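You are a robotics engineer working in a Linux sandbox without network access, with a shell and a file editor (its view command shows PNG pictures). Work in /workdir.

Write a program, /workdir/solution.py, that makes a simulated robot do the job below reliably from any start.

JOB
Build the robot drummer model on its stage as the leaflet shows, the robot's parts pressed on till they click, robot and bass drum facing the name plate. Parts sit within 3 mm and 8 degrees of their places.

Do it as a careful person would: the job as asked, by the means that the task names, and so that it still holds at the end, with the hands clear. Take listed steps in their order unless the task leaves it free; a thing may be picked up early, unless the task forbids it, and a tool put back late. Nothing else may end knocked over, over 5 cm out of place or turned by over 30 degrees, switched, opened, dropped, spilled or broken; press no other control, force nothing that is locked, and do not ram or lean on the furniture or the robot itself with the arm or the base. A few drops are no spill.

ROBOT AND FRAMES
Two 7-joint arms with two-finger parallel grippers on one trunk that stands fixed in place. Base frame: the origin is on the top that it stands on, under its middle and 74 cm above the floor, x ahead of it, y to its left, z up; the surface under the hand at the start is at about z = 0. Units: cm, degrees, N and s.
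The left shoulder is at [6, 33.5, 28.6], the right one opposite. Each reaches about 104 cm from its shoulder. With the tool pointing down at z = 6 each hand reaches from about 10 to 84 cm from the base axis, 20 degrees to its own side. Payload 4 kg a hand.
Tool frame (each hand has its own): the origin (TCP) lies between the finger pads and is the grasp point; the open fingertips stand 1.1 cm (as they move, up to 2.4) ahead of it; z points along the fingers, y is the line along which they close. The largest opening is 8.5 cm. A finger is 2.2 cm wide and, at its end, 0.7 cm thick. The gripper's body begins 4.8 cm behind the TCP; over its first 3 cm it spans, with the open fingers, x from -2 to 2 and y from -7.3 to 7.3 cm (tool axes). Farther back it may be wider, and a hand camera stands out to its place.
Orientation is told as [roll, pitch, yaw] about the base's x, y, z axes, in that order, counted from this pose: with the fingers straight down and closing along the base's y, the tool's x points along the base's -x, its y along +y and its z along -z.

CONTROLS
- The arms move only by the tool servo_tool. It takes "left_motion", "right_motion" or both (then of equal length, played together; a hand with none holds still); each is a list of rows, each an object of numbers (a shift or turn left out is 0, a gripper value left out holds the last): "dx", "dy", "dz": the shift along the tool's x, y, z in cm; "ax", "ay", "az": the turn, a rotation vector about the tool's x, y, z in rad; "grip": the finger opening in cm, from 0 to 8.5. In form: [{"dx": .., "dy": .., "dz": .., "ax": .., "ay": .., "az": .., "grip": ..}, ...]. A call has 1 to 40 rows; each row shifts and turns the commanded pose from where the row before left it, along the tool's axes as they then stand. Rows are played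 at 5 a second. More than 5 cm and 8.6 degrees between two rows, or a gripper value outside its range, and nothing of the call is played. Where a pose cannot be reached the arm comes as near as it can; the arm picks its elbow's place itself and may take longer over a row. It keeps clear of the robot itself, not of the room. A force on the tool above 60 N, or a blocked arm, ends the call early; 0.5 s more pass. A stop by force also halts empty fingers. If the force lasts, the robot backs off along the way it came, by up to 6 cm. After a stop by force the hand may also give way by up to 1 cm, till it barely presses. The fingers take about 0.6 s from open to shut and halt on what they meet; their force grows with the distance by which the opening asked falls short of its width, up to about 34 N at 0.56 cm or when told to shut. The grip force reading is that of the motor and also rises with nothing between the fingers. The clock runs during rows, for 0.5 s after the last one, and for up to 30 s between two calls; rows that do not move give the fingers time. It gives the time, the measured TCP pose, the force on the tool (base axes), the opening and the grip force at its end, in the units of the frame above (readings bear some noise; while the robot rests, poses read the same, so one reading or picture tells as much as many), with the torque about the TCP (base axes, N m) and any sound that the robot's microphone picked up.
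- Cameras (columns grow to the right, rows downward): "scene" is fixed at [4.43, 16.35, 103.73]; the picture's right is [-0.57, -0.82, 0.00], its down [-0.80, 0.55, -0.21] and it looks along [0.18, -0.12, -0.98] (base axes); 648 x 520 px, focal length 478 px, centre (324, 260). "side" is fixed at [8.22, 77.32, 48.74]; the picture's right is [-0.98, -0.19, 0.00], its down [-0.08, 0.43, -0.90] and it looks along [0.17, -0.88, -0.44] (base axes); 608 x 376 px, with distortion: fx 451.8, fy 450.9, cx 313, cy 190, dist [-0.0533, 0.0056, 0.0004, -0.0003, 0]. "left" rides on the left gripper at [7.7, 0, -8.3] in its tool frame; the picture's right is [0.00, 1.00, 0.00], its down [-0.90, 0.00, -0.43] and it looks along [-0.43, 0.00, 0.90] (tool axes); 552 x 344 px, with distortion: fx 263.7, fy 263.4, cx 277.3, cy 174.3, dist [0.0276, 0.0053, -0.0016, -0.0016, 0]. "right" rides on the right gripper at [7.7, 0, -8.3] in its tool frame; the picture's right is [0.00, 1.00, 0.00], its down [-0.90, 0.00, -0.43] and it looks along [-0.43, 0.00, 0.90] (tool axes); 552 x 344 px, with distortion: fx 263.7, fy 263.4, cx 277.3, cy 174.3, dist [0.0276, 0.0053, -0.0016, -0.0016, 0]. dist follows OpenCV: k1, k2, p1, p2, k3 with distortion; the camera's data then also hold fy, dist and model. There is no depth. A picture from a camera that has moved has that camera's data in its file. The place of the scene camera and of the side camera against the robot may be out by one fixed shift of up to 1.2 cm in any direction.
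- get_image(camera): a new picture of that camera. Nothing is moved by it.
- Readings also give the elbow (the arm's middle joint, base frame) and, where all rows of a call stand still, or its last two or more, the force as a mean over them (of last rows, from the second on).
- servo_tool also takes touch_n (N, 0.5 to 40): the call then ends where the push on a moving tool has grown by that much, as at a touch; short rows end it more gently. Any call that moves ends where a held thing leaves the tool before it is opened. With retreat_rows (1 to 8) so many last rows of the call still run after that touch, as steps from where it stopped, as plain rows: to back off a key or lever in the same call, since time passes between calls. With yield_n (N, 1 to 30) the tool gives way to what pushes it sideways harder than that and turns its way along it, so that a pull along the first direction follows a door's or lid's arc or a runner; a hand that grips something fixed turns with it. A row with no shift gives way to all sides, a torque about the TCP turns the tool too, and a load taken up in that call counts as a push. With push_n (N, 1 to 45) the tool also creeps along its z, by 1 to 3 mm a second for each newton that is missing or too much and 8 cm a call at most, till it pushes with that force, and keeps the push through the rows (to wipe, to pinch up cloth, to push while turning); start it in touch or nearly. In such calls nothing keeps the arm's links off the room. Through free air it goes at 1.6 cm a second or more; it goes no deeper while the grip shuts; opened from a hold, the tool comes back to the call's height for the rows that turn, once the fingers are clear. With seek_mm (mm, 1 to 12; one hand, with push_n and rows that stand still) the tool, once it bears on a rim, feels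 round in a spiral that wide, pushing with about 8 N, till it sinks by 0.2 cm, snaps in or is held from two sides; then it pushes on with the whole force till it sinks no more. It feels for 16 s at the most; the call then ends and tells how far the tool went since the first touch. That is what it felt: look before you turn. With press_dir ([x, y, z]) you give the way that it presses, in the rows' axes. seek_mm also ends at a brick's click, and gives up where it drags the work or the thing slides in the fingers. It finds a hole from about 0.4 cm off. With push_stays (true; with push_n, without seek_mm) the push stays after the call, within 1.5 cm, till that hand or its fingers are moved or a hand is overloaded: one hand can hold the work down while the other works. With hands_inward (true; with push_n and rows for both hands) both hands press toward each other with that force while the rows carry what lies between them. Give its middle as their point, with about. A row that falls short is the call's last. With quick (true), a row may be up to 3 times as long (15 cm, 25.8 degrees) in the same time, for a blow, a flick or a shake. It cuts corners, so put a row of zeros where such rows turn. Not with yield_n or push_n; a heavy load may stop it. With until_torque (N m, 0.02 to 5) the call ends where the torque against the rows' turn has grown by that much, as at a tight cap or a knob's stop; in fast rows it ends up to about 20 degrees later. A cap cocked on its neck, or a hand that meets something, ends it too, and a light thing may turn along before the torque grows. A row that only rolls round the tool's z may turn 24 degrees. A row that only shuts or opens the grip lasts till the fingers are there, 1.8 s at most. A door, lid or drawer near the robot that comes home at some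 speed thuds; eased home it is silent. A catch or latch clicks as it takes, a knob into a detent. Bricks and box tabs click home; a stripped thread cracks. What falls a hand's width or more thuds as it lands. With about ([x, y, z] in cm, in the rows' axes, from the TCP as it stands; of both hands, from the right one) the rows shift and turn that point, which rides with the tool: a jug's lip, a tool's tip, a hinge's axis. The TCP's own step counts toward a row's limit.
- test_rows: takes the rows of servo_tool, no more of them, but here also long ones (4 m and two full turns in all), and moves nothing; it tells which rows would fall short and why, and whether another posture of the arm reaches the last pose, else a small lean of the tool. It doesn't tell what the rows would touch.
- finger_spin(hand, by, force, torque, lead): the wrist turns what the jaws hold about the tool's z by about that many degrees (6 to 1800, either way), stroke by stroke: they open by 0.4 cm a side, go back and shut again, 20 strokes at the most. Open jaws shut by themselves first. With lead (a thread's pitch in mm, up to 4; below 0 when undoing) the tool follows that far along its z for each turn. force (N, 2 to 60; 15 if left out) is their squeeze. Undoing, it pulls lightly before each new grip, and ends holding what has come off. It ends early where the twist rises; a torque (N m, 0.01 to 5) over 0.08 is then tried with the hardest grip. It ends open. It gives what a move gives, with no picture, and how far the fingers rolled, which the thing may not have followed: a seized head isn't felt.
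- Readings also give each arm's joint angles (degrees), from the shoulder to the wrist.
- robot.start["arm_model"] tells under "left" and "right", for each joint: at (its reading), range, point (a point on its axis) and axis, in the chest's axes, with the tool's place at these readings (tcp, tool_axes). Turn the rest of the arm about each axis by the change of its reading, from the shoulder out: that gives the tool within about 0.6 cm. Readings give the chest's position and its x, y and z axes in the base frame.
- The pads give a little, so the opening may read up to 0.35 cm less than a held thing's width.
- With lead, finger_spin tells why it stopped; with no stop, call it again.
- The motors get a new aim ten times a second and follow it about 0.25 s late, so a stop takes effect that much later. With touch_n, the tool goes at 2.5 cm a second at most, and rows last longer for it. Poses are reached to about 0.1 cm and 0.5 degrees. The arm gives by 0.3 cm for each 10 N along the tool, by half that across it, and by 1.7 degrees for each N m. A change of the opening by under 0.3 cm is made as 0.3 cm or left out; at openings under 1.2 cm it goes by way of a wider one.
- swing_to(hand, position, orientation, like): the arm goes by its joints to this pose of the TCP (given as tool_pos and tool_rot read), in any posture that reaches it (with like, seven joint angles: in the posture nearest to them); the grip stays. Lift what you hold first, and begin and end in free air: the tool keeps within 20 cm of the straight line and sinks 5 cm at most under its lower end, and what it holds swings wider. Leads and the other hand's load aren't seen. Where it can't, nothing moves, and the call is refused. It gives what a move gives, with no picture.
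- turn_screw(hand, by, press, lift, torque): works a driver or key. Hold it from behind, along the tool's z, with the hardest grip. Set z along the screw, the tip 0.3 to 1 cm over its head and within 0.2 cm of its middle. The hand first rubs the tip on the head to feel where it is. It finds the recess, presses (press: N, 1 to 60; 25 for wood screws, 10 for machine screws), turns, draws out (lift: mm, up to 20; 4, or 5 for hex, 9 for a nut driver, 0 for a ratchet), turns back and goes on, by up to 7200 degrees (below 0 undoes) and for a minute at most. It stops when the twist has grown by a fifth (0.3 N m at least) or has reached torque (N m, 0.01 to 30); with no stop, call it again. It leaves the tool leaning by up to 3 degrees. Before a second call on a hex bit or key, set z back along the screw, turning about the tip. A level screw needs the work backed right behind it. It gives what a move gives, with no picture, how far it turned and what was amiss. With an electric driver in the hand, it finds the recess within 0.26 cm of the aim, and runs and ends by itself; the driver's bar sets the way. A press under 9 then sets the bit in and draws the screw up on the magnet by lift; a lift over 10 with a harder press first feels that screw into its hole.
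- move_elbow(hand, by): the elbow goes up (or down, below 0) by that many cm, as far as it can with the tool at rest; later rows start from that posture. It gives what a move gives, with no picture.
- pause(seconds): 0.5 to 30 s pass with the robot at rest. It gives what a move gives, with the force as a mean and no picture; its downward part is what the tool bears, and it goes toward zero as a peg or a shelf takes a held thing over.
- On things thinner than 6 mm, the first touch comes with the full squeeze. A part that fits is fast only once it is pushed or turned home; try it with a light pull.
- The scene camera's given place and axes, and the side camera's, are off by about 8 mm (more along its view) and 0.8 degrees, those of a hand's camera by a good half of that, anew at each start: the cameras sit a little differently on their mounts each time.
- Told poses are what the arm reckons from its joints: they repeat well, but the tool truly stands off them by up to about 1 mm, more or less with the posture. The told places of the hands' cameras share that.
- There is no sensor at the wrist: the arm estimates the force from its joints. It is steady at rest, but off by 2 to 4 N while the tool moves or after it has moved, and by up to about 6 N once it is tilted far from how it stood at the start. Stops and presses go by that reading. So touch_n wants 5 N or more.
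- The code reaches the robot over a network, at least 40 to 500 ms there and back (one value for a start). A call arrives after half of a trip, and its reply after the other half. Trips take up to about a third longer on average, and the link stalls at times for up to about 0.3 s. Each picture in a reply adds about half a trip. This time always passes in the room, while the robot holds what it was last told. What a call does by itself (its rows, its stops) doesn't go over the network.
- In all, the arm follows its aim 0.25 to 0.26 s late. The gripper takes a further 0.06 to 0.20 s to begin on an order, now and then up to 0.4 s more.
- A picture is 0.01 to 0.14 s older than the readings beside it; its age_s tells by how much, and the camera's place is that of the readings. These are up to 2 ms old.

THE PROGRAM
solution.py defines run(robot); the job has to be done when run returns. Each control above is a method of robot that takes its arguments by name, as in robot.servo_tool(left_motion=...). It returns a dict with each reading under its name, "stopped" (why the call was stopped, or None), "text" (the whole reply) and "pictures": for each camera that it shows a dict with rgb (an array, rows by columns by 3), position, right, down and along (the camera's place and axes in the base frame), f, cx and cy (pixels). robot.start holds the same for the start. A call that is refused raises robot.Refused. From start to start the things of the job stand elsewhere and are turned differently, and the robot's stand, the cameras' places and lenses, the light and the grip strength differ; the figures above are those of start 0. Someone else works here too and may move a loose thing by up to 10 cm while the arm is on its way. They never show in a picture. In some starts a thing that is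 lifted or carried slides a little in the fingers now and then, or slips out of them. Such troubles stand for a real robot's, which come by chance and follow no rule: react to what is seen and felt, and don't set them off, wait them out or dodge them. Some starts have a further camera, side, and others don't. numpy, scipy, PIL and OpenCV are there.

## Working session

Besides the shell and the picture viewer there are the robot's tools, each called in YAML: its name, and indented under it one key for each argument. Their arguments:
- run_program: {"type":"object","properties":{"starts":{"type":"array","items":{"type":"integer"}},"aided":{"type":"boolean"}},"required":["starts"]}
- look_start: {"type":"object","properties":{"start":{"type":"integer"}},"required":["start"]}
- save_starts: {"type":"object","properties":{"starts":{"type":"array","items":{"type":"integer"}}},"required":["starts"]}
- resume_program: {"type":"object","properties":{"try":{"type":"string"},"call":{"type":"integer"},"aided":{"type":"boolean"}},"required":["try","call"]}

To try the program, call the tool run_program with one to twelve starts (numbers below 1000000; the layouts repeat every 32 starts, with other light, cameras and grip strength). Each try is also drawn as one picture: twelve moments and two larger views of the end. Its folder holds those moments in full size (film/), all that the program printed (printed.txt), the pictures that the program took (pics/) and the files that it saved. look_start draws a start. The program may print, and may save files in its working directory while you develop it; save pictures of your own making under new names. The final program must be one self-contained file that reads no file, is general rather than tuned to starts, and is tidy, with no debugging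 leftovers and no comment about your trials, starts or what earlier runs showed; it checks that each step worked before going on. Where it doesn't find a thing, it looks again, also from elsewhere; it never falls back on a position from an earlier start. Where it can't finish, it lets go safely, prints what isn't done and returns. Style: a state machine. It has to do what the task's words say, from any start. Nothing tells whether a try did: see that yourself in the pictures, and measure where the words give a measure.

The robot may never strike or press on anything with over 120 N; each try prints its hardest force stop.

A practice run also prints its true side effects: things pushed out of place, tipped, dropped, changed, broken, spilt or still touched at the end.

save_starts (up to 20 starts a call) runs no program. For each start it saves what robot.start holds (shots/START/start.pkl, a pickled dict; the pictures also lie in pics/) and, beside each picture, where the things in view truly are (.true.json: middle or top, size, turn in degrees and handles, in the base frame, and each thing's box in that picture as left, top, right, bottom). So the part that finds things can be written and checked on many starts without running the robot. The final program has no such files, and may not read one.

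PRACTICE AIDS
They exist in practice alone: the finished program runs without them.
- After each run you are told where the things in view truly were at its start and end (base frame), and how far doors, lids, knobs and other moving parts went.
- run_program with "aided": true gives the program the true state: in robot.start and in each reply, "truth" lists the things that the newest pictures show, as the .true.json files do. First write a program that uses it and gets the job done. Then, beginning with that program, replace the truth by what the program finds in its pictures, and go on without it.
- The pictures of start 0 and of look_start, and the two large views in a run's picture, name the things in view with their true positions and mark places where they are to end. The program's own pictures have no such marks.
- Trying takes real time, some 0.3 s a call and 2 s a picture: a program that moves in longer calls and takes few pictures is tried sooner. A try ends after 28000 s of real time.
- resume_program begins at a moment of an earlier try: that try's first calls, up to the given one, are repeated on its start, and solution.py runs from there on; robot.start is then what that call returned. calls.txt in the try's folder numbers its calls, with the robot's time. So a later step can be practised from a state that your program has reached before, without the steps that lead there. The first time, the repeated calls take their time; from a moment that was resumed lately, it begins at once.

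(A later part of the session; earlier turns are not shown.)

```bash
cd /workdir; ls; wc -l dev/src/*.py; cat dev/build.sh; cat dev/src/10_base.py dev/src/20_models.py
```

```text
dev
pics
runs
shots
solution.py
start0
tmp
  263 dev/src/10_base.py
   35 dev/src/20_models.py
   87 dev/src/21_parts.py
  133 dev/src/22_kit.py
  183 dev/src/30_vision.py
  132 dev/src/35_search.py
  325 dev/src/40_motion.py
  258 dev/src/50_scene.py
  114 dev/src/60_plans.py
  265 dev/src/70_builder.py
 1795 total
#!/bin/bash
# usage: build.sh [extra files]
cd /workdir; cat dev/src/[0-9]*.py "$@" > solution.py
"""Builds the robot drummer model on its stage.

The hand cameras find the parts by fitting solid models of them to the pictures. A state machine takes
the parts in the leaflet's order: it picks each up, passes it to the other hand if it lies awkwardly,
lines it up over its peg, seats it and checks the result. Units are cm, N and s; poses are 4 x 4 matrices.
"""
import contextlib
import enum
import functools
import itertools

import cv2
import numpy as np
from scipy import ndimage
from scipy.spatial import ConvexHull
from scipy.spatial.transform import Rotation

# ---------------------------------------------------------------------------------------------- poses

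EYE = np.eye(4)
X, Y, Z = np.eye(3)
inverse = np.linalg.inv


class Setback(Exception):
    """A step did not come off as planned."""


def length(vectors):
    return np.linalg.norm(vectors, axis=-1)


def unit(vectors):
    return np.asarray(vectors, float) / np.maximum(length(vectors), 1e-9)[..., None]


def pose(position=(0, 0, 0), rotation=np.eye(3)):
    """A pose, or a stack of poses, from positions and rotation matrices."""
    result = np.zeros(np.broadcast_shapes(np.shape(position)[:-1], np.shape(rotation)[:-2]) + (4, 4))
    result[..., :3, :3], result[..., :3, 3], result[..., 3, 3] = rotation, position, 1
    return result


def shift(x=0, y=0, z=0):
    return pose((x, y, z))


def spin(vectors):
    """Rotation matrices for rotation vectors in radians."""
    return Rotation.from_rotvec(np.reshape(vectors, (-1, 3))).as_matrix().reshape(np.shape(vectors) + (3,))


def turn(axis, degrees):
    return pose(rotation=spin(np.multiply.outer(np.radians(degrees), axis)))


def from_motion(motion):
    """The pose for a shift and a rotation vector, six numbers in all."""
    return pose(motion[..., :3], spin(motion[..., 3:]))


def to_motion(frame):
    return np.concatenate([frame[..., :3, 3], Rotation.from_matrix(frame[..., :3, :3]).as_rotvec()], -1)


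def axes(z, x_hint):
    """The rotation with this z axis whose x axis is nearest to the hint."""
    z = unit(z)
    y = unit(np.cross(z, x_hint))
    return np.stack(np.broadcast_arrays(np.cross(y, z), y, z), -1)


def carry(frames, points):
    """The points (n x 3) as moved by a pose or by each pose of a stack."""
    return points @ np.swapaxes(frames[..., :3, :3], -1, -2) + frames[..., None, :3, 3]


def angle(a, b):
    """Degrees between unit vectors."""
    return np.degrees(np.arccos(np.clip(np.sum(a * b, -1), -1, 1)))


def all_round(count):
    """Evenly spread directions."""
    z = (2 * np.arange(count) + 1) / count - 1
    azimuth = np.arange(count) * np.pi * (3 - 5 ** 0.5)
    return np.c_[np.sqrt(1 - z * z) * np.cos(azimuth), np.sqrt(1 - z * z) * np.sin(azimuth), z]


# --------------------------------------------------------------------------------------------- solids

GREEN, BROWN, BLUE, RED, YELLOW, CREAM, GREY, DARK, STEEL, PANEL = range(10)
PIXEL = 1 / 264  # about the angle that a hand camera's pixel spans
SIGHT_LINES = all_round(200)
CUBE_TURNS = pose(rotation=Rotation.create_group('O').as_matrix())


class Piece:
    """A convex solid of one colour: the hull of its points, and a coarser hull for distances and rays."""

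    def __init__(self, colour, points, corners=None):
        self.colour = colour
        self.points = np.asarray(points, float)
        self.corners = self.points if corners is None else np.asarray(corners, float)
        normals = unit(np.unique(ConvexHull(self.corners).equations[:, :3].round(4) + 0.0, axis=0))
        self.planes = np.c_[normals, -(self.points @ normals.T).max(0)]
        self.face_axes = axes(-normals, (0.6, 0.64, 0.48))


def block(colour, x, y, z, rounding=0.0, place=EYE):
    """A box between the given bounds."""
    corners = np.array(list(itertools.product(x, y, z)), float)
    points = corners
    if rounding:
        bulge = unit([c for c in itertools.product(range(4), repeat=3) if sum(c) == 3]) - 1
        points = (corners[:, None] + np.sign(corners - corners.mean(0))[:, None] * rounding * bulge).reshape(-1, 3)
    return Piece(colour, carry(place, points), carry(place, corners))


def rod(colour, start, end, radius, end_radius=None):
    """A cylinder or a cone between two points."""
    a = np.arange(36) * np.pi / 18
    ring = np.c_[np.cos(a), np.sin(a)] @ axes(np.subtract(end, start), (0.6, 0.64, 0.48))[:, :2].T
    points = np.vstack([start + radius * ring, end + (end_radius or radius) * ring])
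    return Piece(colour, points, points[::3])


def disc(colour, radius, z, top_radius=None, at=(0, 0)):
    """An upright cylinder or cone between two heights."""
    return rod(colour, (*at, z[0]), (*at, z[1]), radius, top_radius)


def mirrored(*pieces, flip=(-1, 1, 1)):
    return [*pieces, *(Piece(p.colour, p.points * flip, p.corners * flip) for p in pieces)]


class Shape:
    """A union of pieces."""

    def __init__(self, *pieces):
        self.pieces = pieces
        self.colours = np.array([p.colour for p in pieces])
        self.planes = np.vstack([p.planes for p in pieces]).astype(np.float32)
        bounds = np.cumsum([0] + [len(p.planes) for p in pieces])
        self.spans = [slice(a, b) for a, b in zip(bounds, bounds[1:])]
        self.corners = np.vstack([p.corners for p in pieces])
        self.centre = (self.corners.min(0) + self.corners.max(0)) / 2
        self.radius = length(self.corners - self.centre).max()

    def distances(self, points):
        """The least distance from each piece to each point (pieces x points), below zero inside."""
        heights = self.planes[:, :3] @ np.float32(points).reshape(-1, 3).T
        heights += self.planes[:, 3:]
        return np.array([heights[span].max(0) for span in self.spans])

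    def distance(self, points):
        flat = points.reshape(-1, 3)
        chunks = [self.distances(flat[i:i + 4000]).min(0) for i in range(0, max(len(flat), 1), 4000)]
        return np.concatenate(chunks).reshape(points.shape[:-1])

    def hits(self, origins, rays, margin=0.0):
        """How far along each ray each piece, grown by the margin, begins (pieces x rays); inf for a miss."""
        heights = self.planes[:, :3] @ np.float32(origins).reshape(-1, 3).T + self.planes[:, 3:] - margin
        slopes = self.planes[:, :3] @ np.float32(rays).T + 1e-9
        reach = -heights / slopes
        ins, outs = np.where(slopes < 0, reach, -np.inf), np.where(slopes < 0, np.inf, reach)
        enter = np.array([ins[span].max(0) for span in self.spans])
        leave = np.array([outs[span].min(0) for span in self.spans])
        return np.where((enter < leave) & (enter > 0), enter, np.inf)

    def contour(self, eye):
        """Points on the edges that an eye sees: places, outward normals, their pieces and the colours beside them."""
        points, tangents, owners = [np.zeros((0, 3))], [np.zeros((0, 3))], [np.zeros(0, int)]
        for index, piece in enumerate(self.pieces):
            heights = piece.planes @ np.r_[eye, 1]
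            if heights.max() < 0.5:
                continue
            local = (piece.points - eye) @ piece.face_axes[heights.argmax()]
            ring = piece.points[cv2.convexHull(np.float32(local[:, :2] / local[:, 2:]), returnPoints=False)[:, 0]]
            sides = np.roll(ring, -1, 0) - ring
            sight = ring + sides / 2 - eye
            spans = length(np.cross(sides, sight)) / length(sight) ** 2 / PIXEL
            ends = np.cumsum(spans)
            marks = np.arange(1.3, ends[-1], max(2.5, ends[-1] / 240))
            side = np.searchsorted(ends, marks)
            points.append(ring[side] + sides[side] * (1 - (ends[side] - marks) / spans[side])[:, None])
            tangents.append(sides[side])
            owners.append(np.full(len(side), index))
        points, tangents, owners = (np.concatenate(values) for values in (points, tangents, owners))
        reach, rays = length(points - eye), unit(points - eye)
        normals = unit(np.cross(tangents, rays))
        front, beside = (self.hits(eye, rays + pixels * PIXEL * normals) for pixels in (0, 1.5))
        front[owners, np.arange(len(owners))] = beside[owners, np.arange(len(owners))] = np.inf
        outside = np.where(np.isfinite(beside.min(0)), self.colours[beside.argmin(0)], -1)
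        keep = (front.min(0) > reach - 0.06) & (self.colours[owners] != outside)
        return points[keep], normals[keep], owners[keep], outside[keep]

    def sketches(self):
        """For each of the lines of sight: short strokes along the contour, as pairs of points, and its length."""
        strokes, lengths = [], []
        for line in SIGHT_LINES:
            points, normals = self.contour(self.centre + 25 * line)[:2]
            chosen = np.int32(np.arange(48) * 0.618034 % 1 * len(points))
            strokes.append(np.stack([points[chosen], points[chosen] + 0.2 * np.cross(normals[chosen], line)], 1))
            lengths.append(len(points) * 2.5 * PIXEL * 25)
        return np.float32(strokes), np.float32(lengths)

    def skin(self):
        """Points spread evenly over the outside: places, normals, piece numbers and the area of each."""
        hulls = [ConvexHull(p.points) for p in self.pieces]
        faces = np.vstack([h.points[h.simplices] for h in hulls])
        normals = np.vstack([h.equations[:, :3] for h in hulls])
        owners = np.repeat(np.arange(len(hulls)), [len(h.simplices) for h in hulls])
        areas = np.cumsum(length(np.cross(faces[:, 1] - faces[:, 0], faces[:, 2] - faces[:, 0])) / 2)
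        count = 3000
        chosen = np.searchsorted(areas, (np.arange(count) + 0.5) * areas[-1] / count)
        points = np.einsum('ij,ijk->ik', np.random.default_rng(0).dirichlet(np.ones(3), count), faces[chosen])
        lifted = points + 0.06 * normals[chosen]
        outside = np.flatnonzero((self.distance(lifted) > 0) & (self.hits(lifted, -normals[chosen]).argmin(0) == owners[chosen]))
        kept, apart = [outside[0]], np.inf
        while len(kept) < 260:
            apart = np.minimum(apart, length(points[outside] - points[kept[-1]]))
            kept.append(outside[apart.argmax()])
        return points[kept], normals[chosen[kept]], owners[chosen[kept]], areas[-1] * len(outside) / count / len(kept)

    def exposure(self):
        """The area that each point of the skin shows to each of the lines of sight."""
        points, normals, _, area = self.skin
        return np.float32([area * np.maximum(normals @ line, 0) * (self.hits(points + 20 * line, -line[None]).min(0) > 19.9)
                           for line in SIGHT_LINES])

    def probes(self):
        """The points that stand for the shape in checks for collisions."""
        tips = [p.points[np.unique((p.points @ all_round(14).T).argmax(0))] for p in self.pieces]
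        tips = np.vstack(tips)
        return np.vstack([self.skin[0][:140], tips[self.distance(tips) > -0.05]]).astype(np.float32)

    def tips(self):
        """The outermost points."""
        points = np.vstack([p.points for p in self.pieces])
        return np.float32(points[np.unique((points @ all_round(70).T).argmax(0))])

    def gap(self, other, frames):
        """The room between this shape and another at each of its poses in this shape's frame."""
        gaps = self.distance(carry(frames, other.centre[None]))[:, 0] - other.radius
        near = gaps < 3
        if near.any():
            gaps[near] = self.distance(carry(np.float32(frames[near]), other.probes)).min(1)
        return gaps


def gap_between(shape, frames, other, other_frames):
    """The room between two shapes; the finer one is probed against the coarser one."""
    if shape.radius < other.radius:
        return other.gap(shape, inverse(other_frames) @ frames)
    return shape.gap(other, inverse(frames) @ other_frames)


# --------------------------------------------------------------------------------------------- models

OPEN = 8.5
SPARE = 1.8  # how much wider than a part the fingers open to take it


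def fingertip_reach(width):
    """How far the fingertips stand ahead of the TCP at this opening."""
    return np.sqrt(5.75 ** 2 - (width / 2 - 0.57) ** 2) - 3.3


def gripper(width):
    return gripper_shape(round(min(float(width), OPEN), 1))


@functools.cache
def gripper_shape(width):
    def prism(half, *outline):
        return Piece(DARK, [(x, y, z) for x in (-half, half) for y, z in outline])

    y, z, shut = width / 2, fingertip_reach(width), 1 - width / OPEN
    knuckle = (6.8 - 0.65 * shut ** 2, -8.7 + 2.5 * shut)
    finger = (block(DARK, (-1.1, 1.1), (y, y + 0.8), (z - 3.75, z)),
              prism(0.8, (y + 0.7, z - 0.5), (y + 1.3, z - 0.9), (y + 1.4, z - 4), (y + 0.7, z - 4)),
              prism(1.35, (y + 0.2, z - 3.8), (y + 1.4, z - 3.1), (y + 3.1, z - 4.7), (y + 3.1, z - 5.6), (y + 0.2, z - 5)),
              prism(1.95, (y + 0.15, z - 4.1), (y + 1.2, z - 3.8), (y + 1.5, z - 4.7), (2.2, -8), (0.7, -7.6)),
              prism(1.3, (y + 3.15, z - 5), knuckle, (knuckle[0] - 0.3, knuckle[1] - 0.7), (3, -9.2), (y + 1, z - 5)))
    return Shape(*mirrored(*finger, flip=(1, -1, 1)),
                 block(DARK, (-2, 2), (-3.7, 3.7), (-8, -6.3)),
                 disc(DARK, 3.9, (-16, -7.8)),
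                 block(DARK, (-5.4, -3), (-1.5, 1.5), (-12.5, -8.5)),
                 block(DARK, (3, 9.8), (-2, 2), (-12.5, -7.6)),
                 block(GREY, (0, 7.5), (-4.6, 4.6), (-18, -14.5)))
```

```bash
cd /workdir; cat dev/src/21_parts.py dev/src/22_kit.py
```

```text
def drum(radius, bottom, top, *foot):
    return Shape(disc(RED, radius - 0.12, (bottom + 0.22, top - 0.22)),
                 disc(STEEL, radius, (bottom, bottom + 0.22)),
                 disc(STEEL, radius, (top - 0.22, top)),
                 disc(RED, radius - 0.14, (bottom - 0.002, bottom)),
                 disc(CREAM, radius - 0.14, (top, top + 0.002)), *foot)


def cymbal(radius):
    return Shape(disc(YELLOW, radius, (0.08, 0.35), 1.04),
                 disc(YELLOW, 1.04, (0.35, 0.8), 0.65),
                 disc(YELLOW, 0.65, (0.8, 1.6)))


def hoop(colour, radius, y):
    return rod(colour, (0, y[0], 4), (0, y[1], 4), radius)


def square_peg(x, y, z):
    return block(STEEL, (x - 0.25, x + 0.25), (y - 0.25, y + 0.25), (z, z + PEG))


def round_peg(x, y, z):
    return disc(STEEL, 0.24, (z, z + PEG), at=(x, y))


# A part's origin is the mouth of its socket, its z is up and its front faces -y.
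PEG = 0.9
LEGS = Shape(block(BLUE, (-1.8, 1.8), (-1.2, 1.2), (3.4, 4.6), 0.22),
             square_peg(0, 0, 4.6),
             block(DARK, (-1.2, 1.2), (-1.2, 1.2), (0, 1.2), 0.15),
             disc(DARK, 1.7, (2.8, 3.45)),
             disc(STEEL, 0.4, (1.2, 2.8)),
             *mirrored(block(BLUE, (0.55, 1.75), (-3.6, -1.2), (3.4, 4.5), 0.27),
                       block(STEEL, (0.65, 1.55), (-3.57, -2.6), (0.7, 3.5), 0.2),
                       block(YELLOW, (0.45, 1.85), (-4.6, -2.4), (0, 0.8), 0.24)))
TORSO = Shape(block(BLUE, (-2, 2), (-1.4, 1.4), (0, 4), 0.32),
              block(PANEL, (-1.3, 1.3), (-1.43, -1.4), (1.2, 3.1)),
              disc(DARK, 0.8, (4, 4.4)),
              square_peg(0, 0, 4.4),
              *mirrored(block(DARK, (2, 3.9), (-0.7, 0.7), (2, 2.4), 0.08), square_peg(3.15, 0, 2.4)))
ARM = Shape(block(BLUE, (-0.75, 0.75), (-0.75, 0.75), (0, 1.55), 0.26),
            block(STEEL, (-0.45, 0.45), (-2.2, -0.75), (0, 1.05), 0.2),
            block(BLUE, (-0.6, 0.6), (-3.4, -2.2), (0, 1.25), 0.28),
            block(YELLOW, (-0.5, 0.5), (-4.28, -3.4), (0, 1.18), 0.27),
            rod(BROWN, (0, -3.85, 0.85), (0, -5.8, 2.8), 0.15))
HEAD = Shape(block(BLUE, (-1.4, 1.4), (-1.3, 1.3), (0, 2.45), 0.31),
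             block(PANEL, (-1.1, 1.1), (-1.33, -1.3), (0.4, 1.9)),
             *mirrored(rod(DARK, (1.4, 0, 1.2), (1.88, 0, 1.2), 0.79),
                       rod(YELLOW, (0.55, -1.33, 1.35), (0.55, -1.36, 1.35), 0.3),
                       rod(DARK, (1.76, 0, 1.7), (1.55, 0, 2.46), 0.15),
                       rod(DARK, (1.55, 0, 2.46), (0.87, 0, 2.8), 0.15),
                       rod(DARK, (0.87, 0, 2.8), (0, 0, 2.89), 0.15)))
SNARE = drum(2.2, 3.4, 4.9, disc(STEEL, 1.48, (0, 1.2)), disc(STEEL, 0.3, (1.2, 3.4)))
FLOOR_TOM = drum(2.3, 1.2, 5.2, disc(STEEL, 1.48, (0, 1.2)))
LARGE_TOM = drum(2, 1.1, 3.5, disc(STEEL, 0.92, (0, 1.1)))
SMALL_TOM = drum(1.5, 1.1, 2.7, disc(STEEL, 0.92, (0, 1.1)))
BASS = Shape(block(DARK, (-2, 2), (-1.8, 1.8), (0, 1.2), 0.2),
             hoop(RED, 2.72, (-1.76, 1.76)), hoop(RED, 2.66, (2, 2.002)),
             hoop(STEEL, 2.8, (-2, -1.76)), hoop(STEEL, 2.8, (1.76, 2)),
             hoop(CREAM, 2.66, (-2.002, -2)), hoop(DARK, 1.18, (-2.004, -2.002)), hoop(YELLOW, 0.38, (-2.006, -2.004)),
             disc(STEEL, 0.25, (6.7, 7.5)),
             block(STEEL, (-3.3, 3.3), (-0.6, 0.6), (7.5, 7.8)),
             *mirrored(round_peg(2.6, 0, 7.8)))
STAND = Shape(disc(STEEL, 1.4, (0, 1.2)), disc(STEEL, 0.25, (1.2, 10.75)),
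              disc(DARK, 0.55, (4.5, 6.5)), disc(DARK, 0.7, (9.4, 9.9)))
STAGE_MARKS = Shape(block(YELLOW, (-3.55, 3.55), (-9.51, -9.5), (0.25, 1.25)),
                    square_peg(0, 5.8, 1.6), square_peg(0, -5.2, 1.6),
                    *mirrored(round_peg(6.6, 2.8, 1.6), round_peg(9.8, -5.2, 1.6)))
STAGE_SLAB = Shape(block(DARK, (-12.5, 12.5), (-9.5, 9.5), (0, 1.6), 0.45))
STAGE_FLOOR = Shape(*STAGE_SLAB.pieces,
                    block(BROWN, (-11.8, 11.8), (-8.8, 8.8), (1.6, 1.602)),
                    *mirrored(block(CREAM, (10.89, 11.11), (-8.11, 8.11), (1.602, 1.604))),
                    *mirrored(block(CREAM, (-11.11, 11.11), (7.89, 8.11), (1.602, 1.604)), flip=(1, -1, 1)))
STAGE = Shape(*STAGE_FLOOR.pieces, *STAGE_MARKS.pieces)
BOARD_TOP = 0.9
BOARD = Shape(block(GREEN, (-15.5, 15.5), (-39, 39), (0, BOARD_TOP)), block(GREY, (-60, 60), (-90, 90), (-4, 0)))
# Counted from the board's middle: the wall, what stands off either end of the table, and the rack above it.
FURNITURE = Shape(block(GREY, (39.5, 45), (-90, 90), (0, 90)),
                  block(CREAM, (-13.5, 19), (47.6, 80), (0, 9.2)), block(CREAM, (-15, 38), (-85, -47.6), (0, 4)))
RACK = Shape(Piece(BROWN, block(BROWN, (4.8, 40), (-55, 55), (66.8, 100), 0.1).points))
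LEAFLET_PLANE = turn(Y, -54)
LEAFLET, LEAFLET_FACE = (Shape(block(CREAM, (0, 34), (-21, 21), (-depth, 0), place=LEAFLET_PLANE)) for depth in (4, 0.05))
TRUNK = Shape(disc(GREY, 4.8, (0, 9)), block(DARK, (-10, 6.5), (-3, 3), (9, 13.5)), rod(DARK, (0, 0, 10), (-6, 0, 90), 3),
              *mirrored(disc(GREY, 4.8, (0, 33), at=(6, 33.3)), flip=(1, -1, 1)))


class Kind:
    """A sort of part: its shape, the colours that give it away and the places where it can be gripped.

    A grip is a point, the line along which the fingers close, the width there and a cost. The robot's parts
    click, and have a crown: the height of the spot over the socket that can be pressed.
    """

    def __init__(self, shape, key, grips, is_round=False, crown=None):
        self.shape, self.key, self.grips, self.is_round, self.crown = shape, key, grips, is_round, crown
        self.spins = turn(Z, np.arange(0, 360, 20) if is_round else [0])

    def guess(self, frame, shifts, turns, parent=None):
        return Guess(frame, shifts, (turns, turns, 0.1 if self.is_round else turns), parent)

    def alike(self, frame, other, degrees=30):
        """Whether two poses show the part turned the same way."""
        return (angle(frame[:3, :3].T, other[:3, :3].T)[2 * self.is_round:] < degrees).all()

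    def keyed(self):
        """The points of the skin that have the key colours."""
        points, _, owners, _ = self.shape.skin
        return points[np.isin(self.shape.colours[owners], self.key)]

    def twins(self):
        """The turns about its main body that may leave a part looking much the same."""
        heart = (self.keyed.min(0) + self.keyed.max(0)) / 2
        turns = turn(X, [0, 90, 180]) if self.is_round else CUBE_TURNS
        return pose(heart) @ turns @ pose(-heart)

    def grasps(self):
        """The tool poses, in the part's frame, from which the fingers can close on it; their widths and costs."""
        found = []
        bites = (1.3, 0.8, 0.4, 0.1) if self.is_round else (1.3, 0.8, 0.4, 0.1, -0.2)
        for (centre, across, width, cost), bite in itertools.product(self.grips, bites):
            first = axes(X if across is Z else -Z, np.cross(across, X if across is Z else -Z))
            tools = pose(centre) @ turn(across, np.arange(0, 181, 15) if self.is_round else np.arange(0, 360, 10))
            tools = (tools @ pose(rotation=first) @ shift(z=bite - fingertip_reach(width)))[:, None] @ turn(Z, [0, 180])
            tools = tools.reshape(-1, 4, 4)
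            for opening, back, need in ((width + 0.3, 0, 0.04), *((width + SPARE, back, 0.2) for back in (0, 1.5, 3, 5))):
                tools = tools[gripper(opening).gap(self.shape, inverse(tools @ shift(z=-back))) > need]
            touching = gripper(width - 0.3).gap(self.shape, inverse(tools)) < -0.1
            found += [(tool, width, cost + 0.7 / (bite + 0.35)) for tool in tools[touching]]
        return tuple(np.array(column) for column in zip(*found))


class Thing:
    """Something in the room, with its pose if that is known, and the berth that the hands give it."""

    def __init__(self, name, shape, place=None, berth=0.15):
        self.name, self.shape, self.pose, self.berth = name, shape, place, berth

    @property
    def centre(self):
        return carry(self.pose, self.shape.centre[None])[0]


class Part(Thing):
    """A part of the model, its seat on its parent, and how far it has got."""

    def __init__(self, name, kind, parent, seat):
        super().__init__(name, kind.shape)
        self.kind, self.parent, self.offset = kind, parent, shift(*seat)
        self.pictures = []  # those that show it where it now lies
        self.certain = False  # whether they leave no doubt which way round it lies
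        self.seated = self.clicked = self.done = False
        self.tries = 0

    @property
    def seat(self):
        """Where the part belongs; a round part keeps the turn that it has."""
        seat = self.parent.pose @ self.offset
        if self.kind.is_round and self.pose is not None:
            return pose(seat[:3, 3], axes(seat[:3, 2], np.cross(self.pose[:3, 1], self.pose[:3, 2] + 1.01 * seat[:3, 2])))
        return seat

    @property
    def misfit(self):
        """How far the part is from its seat: sideways and upward in cm, and in degrees."""
        error = to_motion(inverse(self.seat) @ self.pose)
        return length(error[:2]), error[2], np.degrees(length(error[3:]))

    @property
    def in_place(self):
        sideways, height, degrees = self.misfit
        return np.hypot(sideways, height) < 0.28 and degrees < 7

    def trade(self, twin):
        """Swaps places with a part of the same kind."""
        for name in ('pose', 'pictures', 'certain'):
            mine = getattr(self, name)
            setattr(self, name, getattr(twin, name))
            setattr(twin, name, mine)


def drum_kind(shape, radius, bottom, top, foot):
    grips = [((0, 0, (bottom + top) / 2), X, 2 * radius, 0), ((0, 0, top - 0.5), X, 2 * radius, 0.5), ((0, 0, -0.2), X, 2 * foot, 1)]
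    return Kind(shape, (RED, CREAM), grips, is_round=True)


def cymbal_kind(radius):
    return Kind(cymbal(radius), (YELLOW,), [((0, 0, 1.25), X, 1.3, 0), ((0, 0, 0.1), X, 2 * radius, 8)], is_round=True)


def kit(stage):
    """The parts in the leaflet's order."""
    legs = Part('legs', Kind(LEGS, (BLUE,), [((0, 0, 4), X, 3.6, 0), ((0, -2.4, 3.95), X, 3.5, 3), ((0, 0, 0.6), X, 2.4, 4),
                                             ((0, -1.2, 3.95), Y, 4.8, 3), ((0, -2.9, 2.25), Z, 4.5, 3)], crown=5.5),
                stage, (0, 5.8, 1.6))
    torso = Part('torso', Kind(TORSO, (BLUE,), [((0, 0, 2.9), Y, 2.85, 0), ((0, 0, 1.1), Y, 2.85, 1), ((0, 0, 0.5), X, 4, 2),
                                                 ((2.2, 0, 2), Z, 4, 3), ((-2.2, 0, 2), Z, 4, 3)],
                               crown=5.3), legs, (0, 0, 4.6))
    arm = Kind(ARM, (BLUE,), [((0, -2.9, 0.65), X, 1.2, 0), ((0, 0.3, 0.78), Z, 1.55, 1), ((0, 0.3, 0.78), X, 1.5, 2),
                              ((0, -2.2, 0.63), Z, 1.25, 2)], crown=1.55)
    head = Kind(HEAD, (BLUE,), [((0, 0, 1.3), Y, 2.65, 0), ((0, 0, 1.2), X, 3.8, 0.5)], crown=2.5)
    bass = Part('bass drum', Kind(BASS, (RED, CREAM), [((0, 0, 5.2), Y, 4, 0), ((0, 0, 4), X, 5.6, 2)]), stage, (0, -5.2, 1.6))
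    stand = Kind(STAND, (DARK,), [((0, 0, 9.65), X, 1.4, 2), ((0, 0, 5.5), X, 1.1, 0), ((0, 0, 0.65), X, 2.8, 1)], is_round=True)
    stands = [Part(f'{size} cymbal\'s stand', stand, stage, (x, -5.2, 1.6)) for size, x in (('large', -9.8), ('small', 9.8))]
    return [legs, torso,
            Part('right arm', arm, torso, (-3.15, 0, 2.4)), Part('left arm', arm, torso, (3.15, 0, 2.4)),
            Part('head', head, torso, (0, 0, 4.4)),
            Part('snare drum', drum_kind(SNARE, 2.2, 3.4, 4.9, 1.48), stage, (6.6, 2.8, 1.6)),
            Part('floor tom', drum_kind(FLOOR_TOM, 2.3, 1.2, 5.2, 1.48), stage, (-6.6, 2.8, 1.6)),
            bass,
            Part('large tom', drum_kind(LARGE_TOM, 2, 1.1, 3.5, 0.92), bass, (-2.6, 0, 7.8)),
            Part('small tom', drum_kind(SMALL_TOM, 1.5, 1.1, 2.7, 0.92), bass, (2.6, 0, 7.8)),
            *stands,
            Part('large cymbal', cymbal_kind(2.9), stands[0], (0, 0, 9.9)),
            Part('small cymbal', cymbal_kind(2.1), stands[1], (0, 0, 9.9))]
```

```bash
cd /workdir; cat dev/src/30_vision.py dev/src/35_search.py
```

```text
# ------------------------------------------------------------------------------------------- pictures

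# Per colour class: log red/green, log blue/green and log brightness against the board, and their spreads.
PALETTE = np.array([[-0.45, -0.25, 0.0, 0.09, 0.06, 0.4],
                    [0.2, -0.25, 0.1, 0.07, 0.07, 0.3],
                    [-0.5, 0.25, 0.0, 0.2, 0.1, 0.45],
                    [0.95, -0.05, -0.3, 0.3, 0.12, 0.45],
                    [0.28, -0.9, 0.3, 0.12, 0.35, 0.45],
                    [0.04, -0.12, 0.7, 0.04, 0.05, 0.2],
                    [0.0, -0.01, 0.3, 0.05, 0.05, 0.35],
                    [0.0, 0.0, -0.7, 0.09, 0.08, 0.35]])
# How often a piece of each colour shows as each class.
SHOWS_AS = np.vstack([0.84 * np.eye(8) + 0.02, [0.14, 0.06, 0.02, 0.03, 0.02, 0.15, 0.43, 0.15],
                      [0.2, 0.08, 0.04, 0.01, 0.3, 0.02, 0.03, 0.32]])
CONTRASTS = np.float32([[0.2, 1, -0.5], [0.25, -1, -0.5], [0.15, 0, 1]])


def camera_pose(data):
    return pose(data['position'], Rotation.from_matrix(np.array([data['right'], data['down'], data['along']]).T).as_matrix())


def tones(rgb):
    logs = np.log(np.float32(rgb) + 10)
    return np.stack([logs[..., 0] - logs[..., 1], logs[..., 2] - logs[..., 1], np.log(np.float32(rgb).mean(-1) + 10)], -1)


class Picture:
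    """A picture from a hand camera, freed of distortion, with the grippers that may hide things in it."""

    def __init__(self, hand, data, screens):
        self.hand, self.screens = hand, screens
        self.told = camera_pose(data)
        self.focal, self.middle = data['f'], np.array([data['cx'], data['cy']])
        self.size = np.array(data['rgb'].shape[1::-1])
        lens = np.array([[data['f'], 0, data['cx']], [0, data.get('fy', data['f']), data['cy']], [0, 0, 1]])
        ideal = np.array([[data['f'], 0, data['cx']], [0, data['f'], data['cy']], [0, 0, 1]])
        maps = cv2.initUndistortRectifyMap(lens, np.array(data.get('dist', [0.0] * 5)), None, ideal, self.size, cv2.CV_32FC1)
        self.rgb = cv2.remap(np.uint8(data['rgb']), *maps, cv2.INTER_CUBIC, borderMode=cv2.BORDER_REPLICATE)

    @property
    def camera(self):
        return self.told @ self.hand.mount

    def project(self, points, camera=None):
        """Pixels of the points, and whether they are in the picture."""
        camera = self.camera if camera is None else camera
        local = (points - camera[:3, 3]) @ camera[:3, :3]
        pixels = self.focal * local[..., :2] / np.maximum(local[..., 2:], 0.1) + self.middle
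        return pixels, (local[..., 2] > 3) & ((pixels > 6) & (pixels < self.size - 7)).all(-1)

    def classes(self):
        """The chance of each colour class at each pixel, in 255ths. The board, if in view, sets the white balance."""
        tone = tones(cv2.GaussianBlur(self.rgb, (3, 3), 0.6))
        board = tone[(np.abs(tone[..., :2] - PALETTE[GREEN, :2]) < (0.2, 0.15)).all(-1)]
        if len(board) > 8000:
            self.hand.tint = np.median(board[:, :2], 0) - PALETTE[GREEN, :2]
        tone -= np.float32([*self.hand.tint, np.median((board if len(board) > 3000 else tone)[..., 2])])
        misfit = np.stack([((tone - row[:3]) ** 2) @ row[3:] ** -2 for row in np.float32(PALETTE)], -1)
        odds = (1 + misfit / 6) ** -4.5 / np.float32(PALETTE[:, 3:].prod(1))
        return np.uint8(255 * odds / odds.sum(-1, keepdims=True) + 0.5)

    def edges(self):
        """The strength of the edge at each pixel, as a complex number at twice the angle of the edge."""
        channels = np.float32(self.rgb) @ CONTRASTS
        across, down = (ndimage.gaussian_filter(channels, (1, 1, 0), order=order) for order in ((0, 1, 0), (1, 0, 0)))
        power = np.sum(across ** 2 + down ** 2, -1)
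        edges = np.stack([down ** 2 - across ** 2, -2 * across * down], -1).sum(-2) / (power + 5)[..., None]
        return (cv2.GaussianBlur(edges, None, 1.2) - 0.7 * cv2.GaussianBlur(edges, None, 8)).view(np.complex64).ravel()


def blocked(origin, points, solids, margin=0.1):
    """Which of the points are hidden from the origin by any of the solids (shape, pose)."""
    hidden = np.zeros(len(points), bool)
    reach, rays = length(points - origin), unit(points - origin)
    for shape, frame in solids:
        towards = carry(frame, shape.centre[None])[0] - origin
        along = rays @ towards
        near = ~hidden & (towards @ towards - along ** 2 < shape.radius ** 2) & (along - shape.radius < reach)
        if near.any():
            hits = shape.hits(carry(inverse(frame), origin[None]), rays[near] @ frame[:3, :3], margin).min(0)
            hidden[near] = hits < reach[near] - 0.3 - 3 * margin
    return hidden


def outline(picture, camera, shape, frame, solids):
    """Points on the visible edges of a shape: places, outward normals, their pieces and the colours beside them."""
    points, normals, owners, outside = shape.contour(carry(inverse(frame), camera[None, :3, 3])[0])
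    points, normals = carry(frame, points), normals @ frame[:3, :3].T
    keep = picture.project(points, camera)[1]
    keep[keep] = ~blocked(camera[:3, 3], points[keep], solids)
    return points[keep], normals[keep], owners[keep], outside[keep]


def find_edges(picture, pixels, normals, inside, outside, reach):
    """Searches along each normal for the edge between the two colours: offsets in pixels, and their weights."""
    steps = np.arange(-reach - 3, reach + 3.1, 0.5)
    grid = np.float32(pixels[:, None] + steps[:, None] * normals[:, None])
    profile = cv2.remap(np.float32(picture.rgb), grid, None, cv2.INTER_CUBIC, borderMode=cv2.BORDER_REPLICATE) @ CONTRASTS
    slope = length(ndimage.gaussian_filter1d(profile, 1.3, axis=1, order=1)) * 2
    column, row = np.clip(np.int32(grid + 0.5), 0, picture.size - 1).transpose(2, 0, 1)
    inner = SHOWS_AS[inside]
    outer = np.where(outside[:, None] < 0, (1 - inner) / 7, SHOWS_AS[outside])
    belongs = np.einsum('isk,ik->is', picture.classes[row, column] / 255, inner / (inner + outer))
    fall = ndimage.correlate1d(belongs, np.array([1, 1, 2, 2, 1, 0, -1, -2, -2, -1, -1]) / 7, axis=1)
    peak = (slope >= np.roll(slope, 1, 1)) & (slope > np.roll(slope, -1, 1)) & (np.abs(steps) <= reach)
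    merit = peak * slope / (slope + 6) * np.maximum(0.12 + fall, 0.01)
    best = np.clip((merit / (1 + (steps / reach) ** 2)).argmax(1), 1, len(steps) - 2)
    each = np.arange(len(best))
    before, at, after = (slope[each, best + k] for k in (-1, 0, 1))
    offsets = steps[best] + 0.25 * np.clip((before - after) / (before - 2 * at + after - 1e-6), -1, 1)
    return offsets, np.minimum(merit[each, best] * 2.5, 1)


class Guess:
    """A frame that the pictures are to settle, with how far (cm, degrees) it may be from its first pose."""

    def __init__(self, first, shifts, turns, parent=None):
        self.parent = parent
        self.first = inverse(parent.pose) @ first if parent else first
        self.spread = np.r_[np.ones(3) * shifts, np.ones(3) * np.radians(turns)]
        self.change = EYE

    @property
    def pose(self):
        return (self.parent.pose if self.parent else EYE) @ self.first @ self.change


def settle(models, pictures, solids, reaches=(6, 4, 3, 2), mounts=None):
    """Moves the guesses till the edges of the models (shape, guess, offset) lie on those in the pictures.

    Each picture's camera may give a little, and with mounts (a guess for each hand) the cameras' mounts too.
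    Returns, for each model and picture, the share of edge points that were found and their number.
    """
    wobbles = [Guess(EYE, 0.06, 0.12) for _ in pictures]
    guesses = [guess for _, guess, _ in models] + wobbles + list((mounts or {}).values())
    columns = {guess: slice(6 * i, 6 * i + 6) for i, guess in enumerate(guesses)}
    firmness = np.concatenate([guess.spread for guess in guesses]) ** -2.0
    found, counts = np.zeros((2, len(models), len(pictures)))

    def lever(frame, points, pulls):
        pulls = pulls @ frame[:3, :3]
        return np.c_[pulls, np.cross(carry(inverse(frame), points), pulls)]

    for reach in reaches:
        rows, gaps, weights = [np.zeros((0, len(firmness)))], [[]], [[]]
        placed = [(shape, guess.pose @ offset) for shape, guess, offset in models]
        for (m, (shape, guess, _)), (p, picture) in itertools.product(enumerate(models), enumerate(pictures)):
            camera = picture.camera @ (mounts[picture.hand].pose if mounts else EYE) @ wobbles[p].pose
            others = [*solids, *picture.screens, *placed[:m], *placed[m + 1:]]
            points, normals, owners, outside = outline(picture, camera, *placed[m], others)
            found[m, p], counts[m, p] = 0, len(points)
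            if not len(points):
                continue
            flat = (normals @ camera[:3, :3])[:, :2]
            pixels = picture.project(points, camera)[0]
            offsets, weight = find_edges(picture, pixels, unit(flat), shape.colours[owners], outside, reach)
            pulls = normals * (picture.focal / ((points - camera[:3, 3]) @ camera[:3, 2]) / length(flat))[:, None]
            row = np.zeros((len(points), len(firmness)))
            for moved in filter(None, (guess, guess.parent)):
                row[:, columns[moved]] = lever(moved.pose, points, pulls)
            for moved in filter(None, (wobbles[p], mounts and mounts[picture.hand])):
                row[:, columns[moved]] = -lever(camera, points, pulls)
            rows.append(row), gaps.append(offsets), weights.append(weight)
            found[m, p] = np.mean(weight * (np.abs(offsets) < 1.2))
        rows, gaps, weights = np.vstack(rows), np.concatenate(gaps), np.concatenate(weights)
        changes = np.concatenate([to_motion(guess.change) for guess in guesses])
        step, scale = np.zeros(len(firmness)), reach
        for _ in range(4):
            weighted = rows.T * weights / (1 + ((gaps - rows @ step) / scale) ** 2)
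            step = np.linalg.solve(weighted @ rows + np.diag(firmness), weighted @ gaps - firmness * changes)
            scale = max(scale / 2, reach / 4)
        for guess, span in columns.items():
            guess.change = guess.change @ from_motion(step[span])
    return found, counts


def share(found, counts):
    """The share of all the edge points that were found; it is low where there were few to look for."""
    return np.sum(found * counts) / (np.sum(counts) + 30)


# --------------------------------------------------------------------------------------------- search


class Sight:
    """A picture set against the known solids: how far it sees, and how much each pixel speaks for each colour."""

    def __init__(self, picture, solids):
        self.picture, camera, size = picture, picture.camera, tuple(picture.size)
        self.eye = camera[:3, 3]
        self.lens = np.c_[np.diag([picture.focal] * 2 + [0])[:, :2], (*picture.middle + 0.5, 1)] @ inverse(camera)[:3]
        coarse = cv2.resize(picture.classes, None, fx=0.25, fy=0.25, interpolation=cv2.INTER_AREA)
        rows, columns = np.mgrid[:coarse.shape[0], :coarse.shape[1]] * 4 + 1.5
        rays = np.c_[(np.c_[columns.ravel(), rows.ravel()] - picture.middle) / picture.focal, np.ones(rows.size)] @ camera[:3, :3].T
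        depth, known = np.full(len(rays), 500.0), np.zeros((len(rays), 8))
        for shape, frame in (*picture.screens, *solids):
            towards = carry(frame, shape.centre[None])[0] - self.eye
            near = np.flatnonzero(length(np.cross(rays, towards)) < (shape.radius + 0.2) * length(rays))
            hits = shape.hits(carry(inverse(frame), self.eye[None]), rays[near] @ frame[:3, :3])
            nearest = hits.min(0) < depth[near]
            depth[near[nearest]], known[near[nearest]] = hits.min(0)[nearest], SHOWS_AS[shape.colours[hits.argmin(0)[nearest]]]
        ground = ndimage.gaussian_filter(np.float32(coarse), (10, 10, 0))
        ground[..., [BLUE, RED, YELLOW]] = 0
        ground = 0.84 * ground / (ground.sum(-1, keepdims=True) + 1) + 0.02
        ground = np.maximum(ground, ndimage.maximum_filter(known.reshape(ground.shape), (3, 3, 1)))
        classes = np.float32(picture.classes)
        usual = np.einsum('ijk,ijk->ij', classes, cv2.resize(np.float32(ground), size))
        self.evidence = np.int8(30 * np.log(classes @ np.float32(SHOWS_AS.T) / usual[..., None])).reshape(-1, len(SHOWS_AS))
        self.depth = np.float16(cv2.resize(ndimage.minimum_filter(depth.reshape(rows.shape), 2), size, interpolation=0)).ravel()

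    def spots(self, frames, points):
        """Where each point at each pose falls in the picture, as a complex number; its pixel; and whether it is in sight."""
        width, height = self.picture.size.tolist()
        lenses = np.float32(self.lens @ frames)
        u, v, depth = np.moveaxis(lenses[..., :3] @ np.swapaxes(np.float32(points), -1, -2) + lenses[..., 3:], -2, 0)
        u, v = u / np.maximum(depth, 1), v / np.maximum(depth, 1)
        seen = (depth > 3) & (u > 0) & (u < width) & (v > 0) & (v < height)
        pixels = (np.int32(v) * width + np.int32(u)) * seen
        return (u, v), pixels, seen & (depth < self.depth[pixels] + np.float32(0.6))

    def lookup(self, frames, points):
        return self.spots(frames, points)[1:]


def likeness(shape, frames, sights, count=260):
    """The evidence of colours and edges for the shape at each pose, judged from so many points."""
    points, colours = shape.skin[0][:count], shape.colours[shape.skin[2][:count]]
    strokes, lengths = shape.sketches
    strokes = strokes[:, :12 + count // 7]
    total = np.zeros(len(frames))
    for sight in sights:
        towards = np.einsum('ij,ijk->ik', sight.eye - frames[:, :3, 3], frames[:, :3, :3]) - shape.centre
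        lines, nearness = (towards @ SIGHT_LINES.T).argmax(1), 20 / np.maximum(length(towards), 12)
        pixels, seen = sight.lookup(frames, points)
        total += nearness ** 2 * 260 / 30 * (shape.exposure[lines, :count] * seen * sight.evidence[pixels, colours]).mean(1)
        (u, v), pixels, seen = sight.spots(frames, strokes[lines].reshape(len(frames), -1, 3))
        slant = (u[:, 1::2] - u[:, ::2] - 1j * (v[:, 1::2] - v[:, ::2])) ** 2
        agreement = (sight.picture.edges[pixels[:, ::2]] * slant).real / (np.abs(slant) + 1e-6)
        total += nearness * lengths[lines] * ((agreement - 0.05) * seen[:, ::2]).mean(1)
    return total


def facing(sights, point):
    """The nearest few of the sights that show a point."""
    return sorted((sight for sight in sights if sight.lookup(EYE, point[None])[1][0]), key=lambda sight: length(sight.eye - point))[:7]


def climb(score, frames, pivot, shifts, turns, random, rounds=5, tries=16):
    """Improves each pose by ever smaller random moves about a pivot in its frame. Returns them, the best first."""
    for shrink in 0.72 ** np.arange(rounds):
        moves = random.normal(size=(len(frames), tries, 6)) * shrink * np.r_[np.ones(3) * shifts, np.ones(3) * np.radians(turns)]
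        moves *= random.random(moves.shape) < 0.6
        moves[:, 0] = 0
        trials = frames[:, None] @ pose(pivot) @ from_motion(moves) @ pose(-np.array(pivot))
        scores = score(trials.reshape(-1, 4, 4)).reshape(len(frames), tries)
        frames, scores = trials[np.arange(len(frames)), scores.argmax(1)], scores.max(1)
    return frames[np.argsort(-scores)], -np.sort(-scores)


def find_sheet(sights, colours, x, y, plane, starts, random):
    """Slides a rectangle of these colours, given in a plane of its frame, to where the pictures show it.

    Returns its pose and how well the colours inside and just outside it agree, from -1 to 1.
    """
    grid = random.uniform((x[0] - 3, y[0] - 3, 0), (x[1] + 3, y[1] + 3, 0), (700, 3))
    signs = np.where((grid[:, 0] > x[0]) & (grid[:, 0] < x[1]) & (grid[:, 1] > y[0]) & (grid[:, 1] < y[1]), 1, -1)
    points = carry(plane, grid)
    shares = [sight.picture.classes[..., colours].sum(-1, dtype=np.int16).ravel() for sight in sights]

    def score(frames):
        total = views = 0
        for sight, share in zip(sights, shares):
            pixels, seen = sight.lookup(frames, points)
            total = total + (share[pixels] / np.float32(128) - 1) * seen
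            views = views + seen
        return total / (views + 0.3) @ signs / len(signs)

    starts = starts[np.argsort(-score(starts))[:5]]
    frames, scores = climb(score, starts, (0, 0, 0), (2.5, 2.5, 0), (0, 0, 6), random, rounds=9)
    return frames[0], scores[0]


def blobs(sights, keys, solids):
    """For each key, a tuple of colours: the places that show those colours from all sides, the surest first."""
    grid = np.moveaxis(np.mgrid[-5:64:0.6, -54:54:0.6, 0.5:10:0.6], 0, -1)
    points = grid.reshape(-1, 3)
    total, views = np.zeros((len(keys), len(points)), np.float32), np.zeros(len(points), np.float32)
    for sight in sights:
        pixels, seen = sight.lookup(EYE, points)
        views += seen
        for row, key in zip(total, keys):
            row += sight.evidence[:, key].max(1)[pixels] * seen
    found = {}
    for row, key in zip(total / 30 / (views + 1), keys):
        hot = np.flatnonzero((row > 0.7) & (views > 1))
        for shape, frame in solids:
            hot = hot[shape.distance(carry(inverse(frame), points[hot])) > 0.35]
        solid = np.zeros_like(row)
        solid[hot] = row[hot]
        hot = hot[np.argsort(-(ndimage.uniform_filter(solid.reshape(grid.shape[:3]), 3).ravel() + solid)[hot])]
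        found[key] = apart(points[hot], 16)
    return found


def apart(points, count):
    """The first few of the points that are not over one another."""
    kept = []
    while len(points) and len(kept) < count:
        kept.append(points[0])
        points = points[length(points[:, :2] - points[0, :2]) > 3]
    return kept
```

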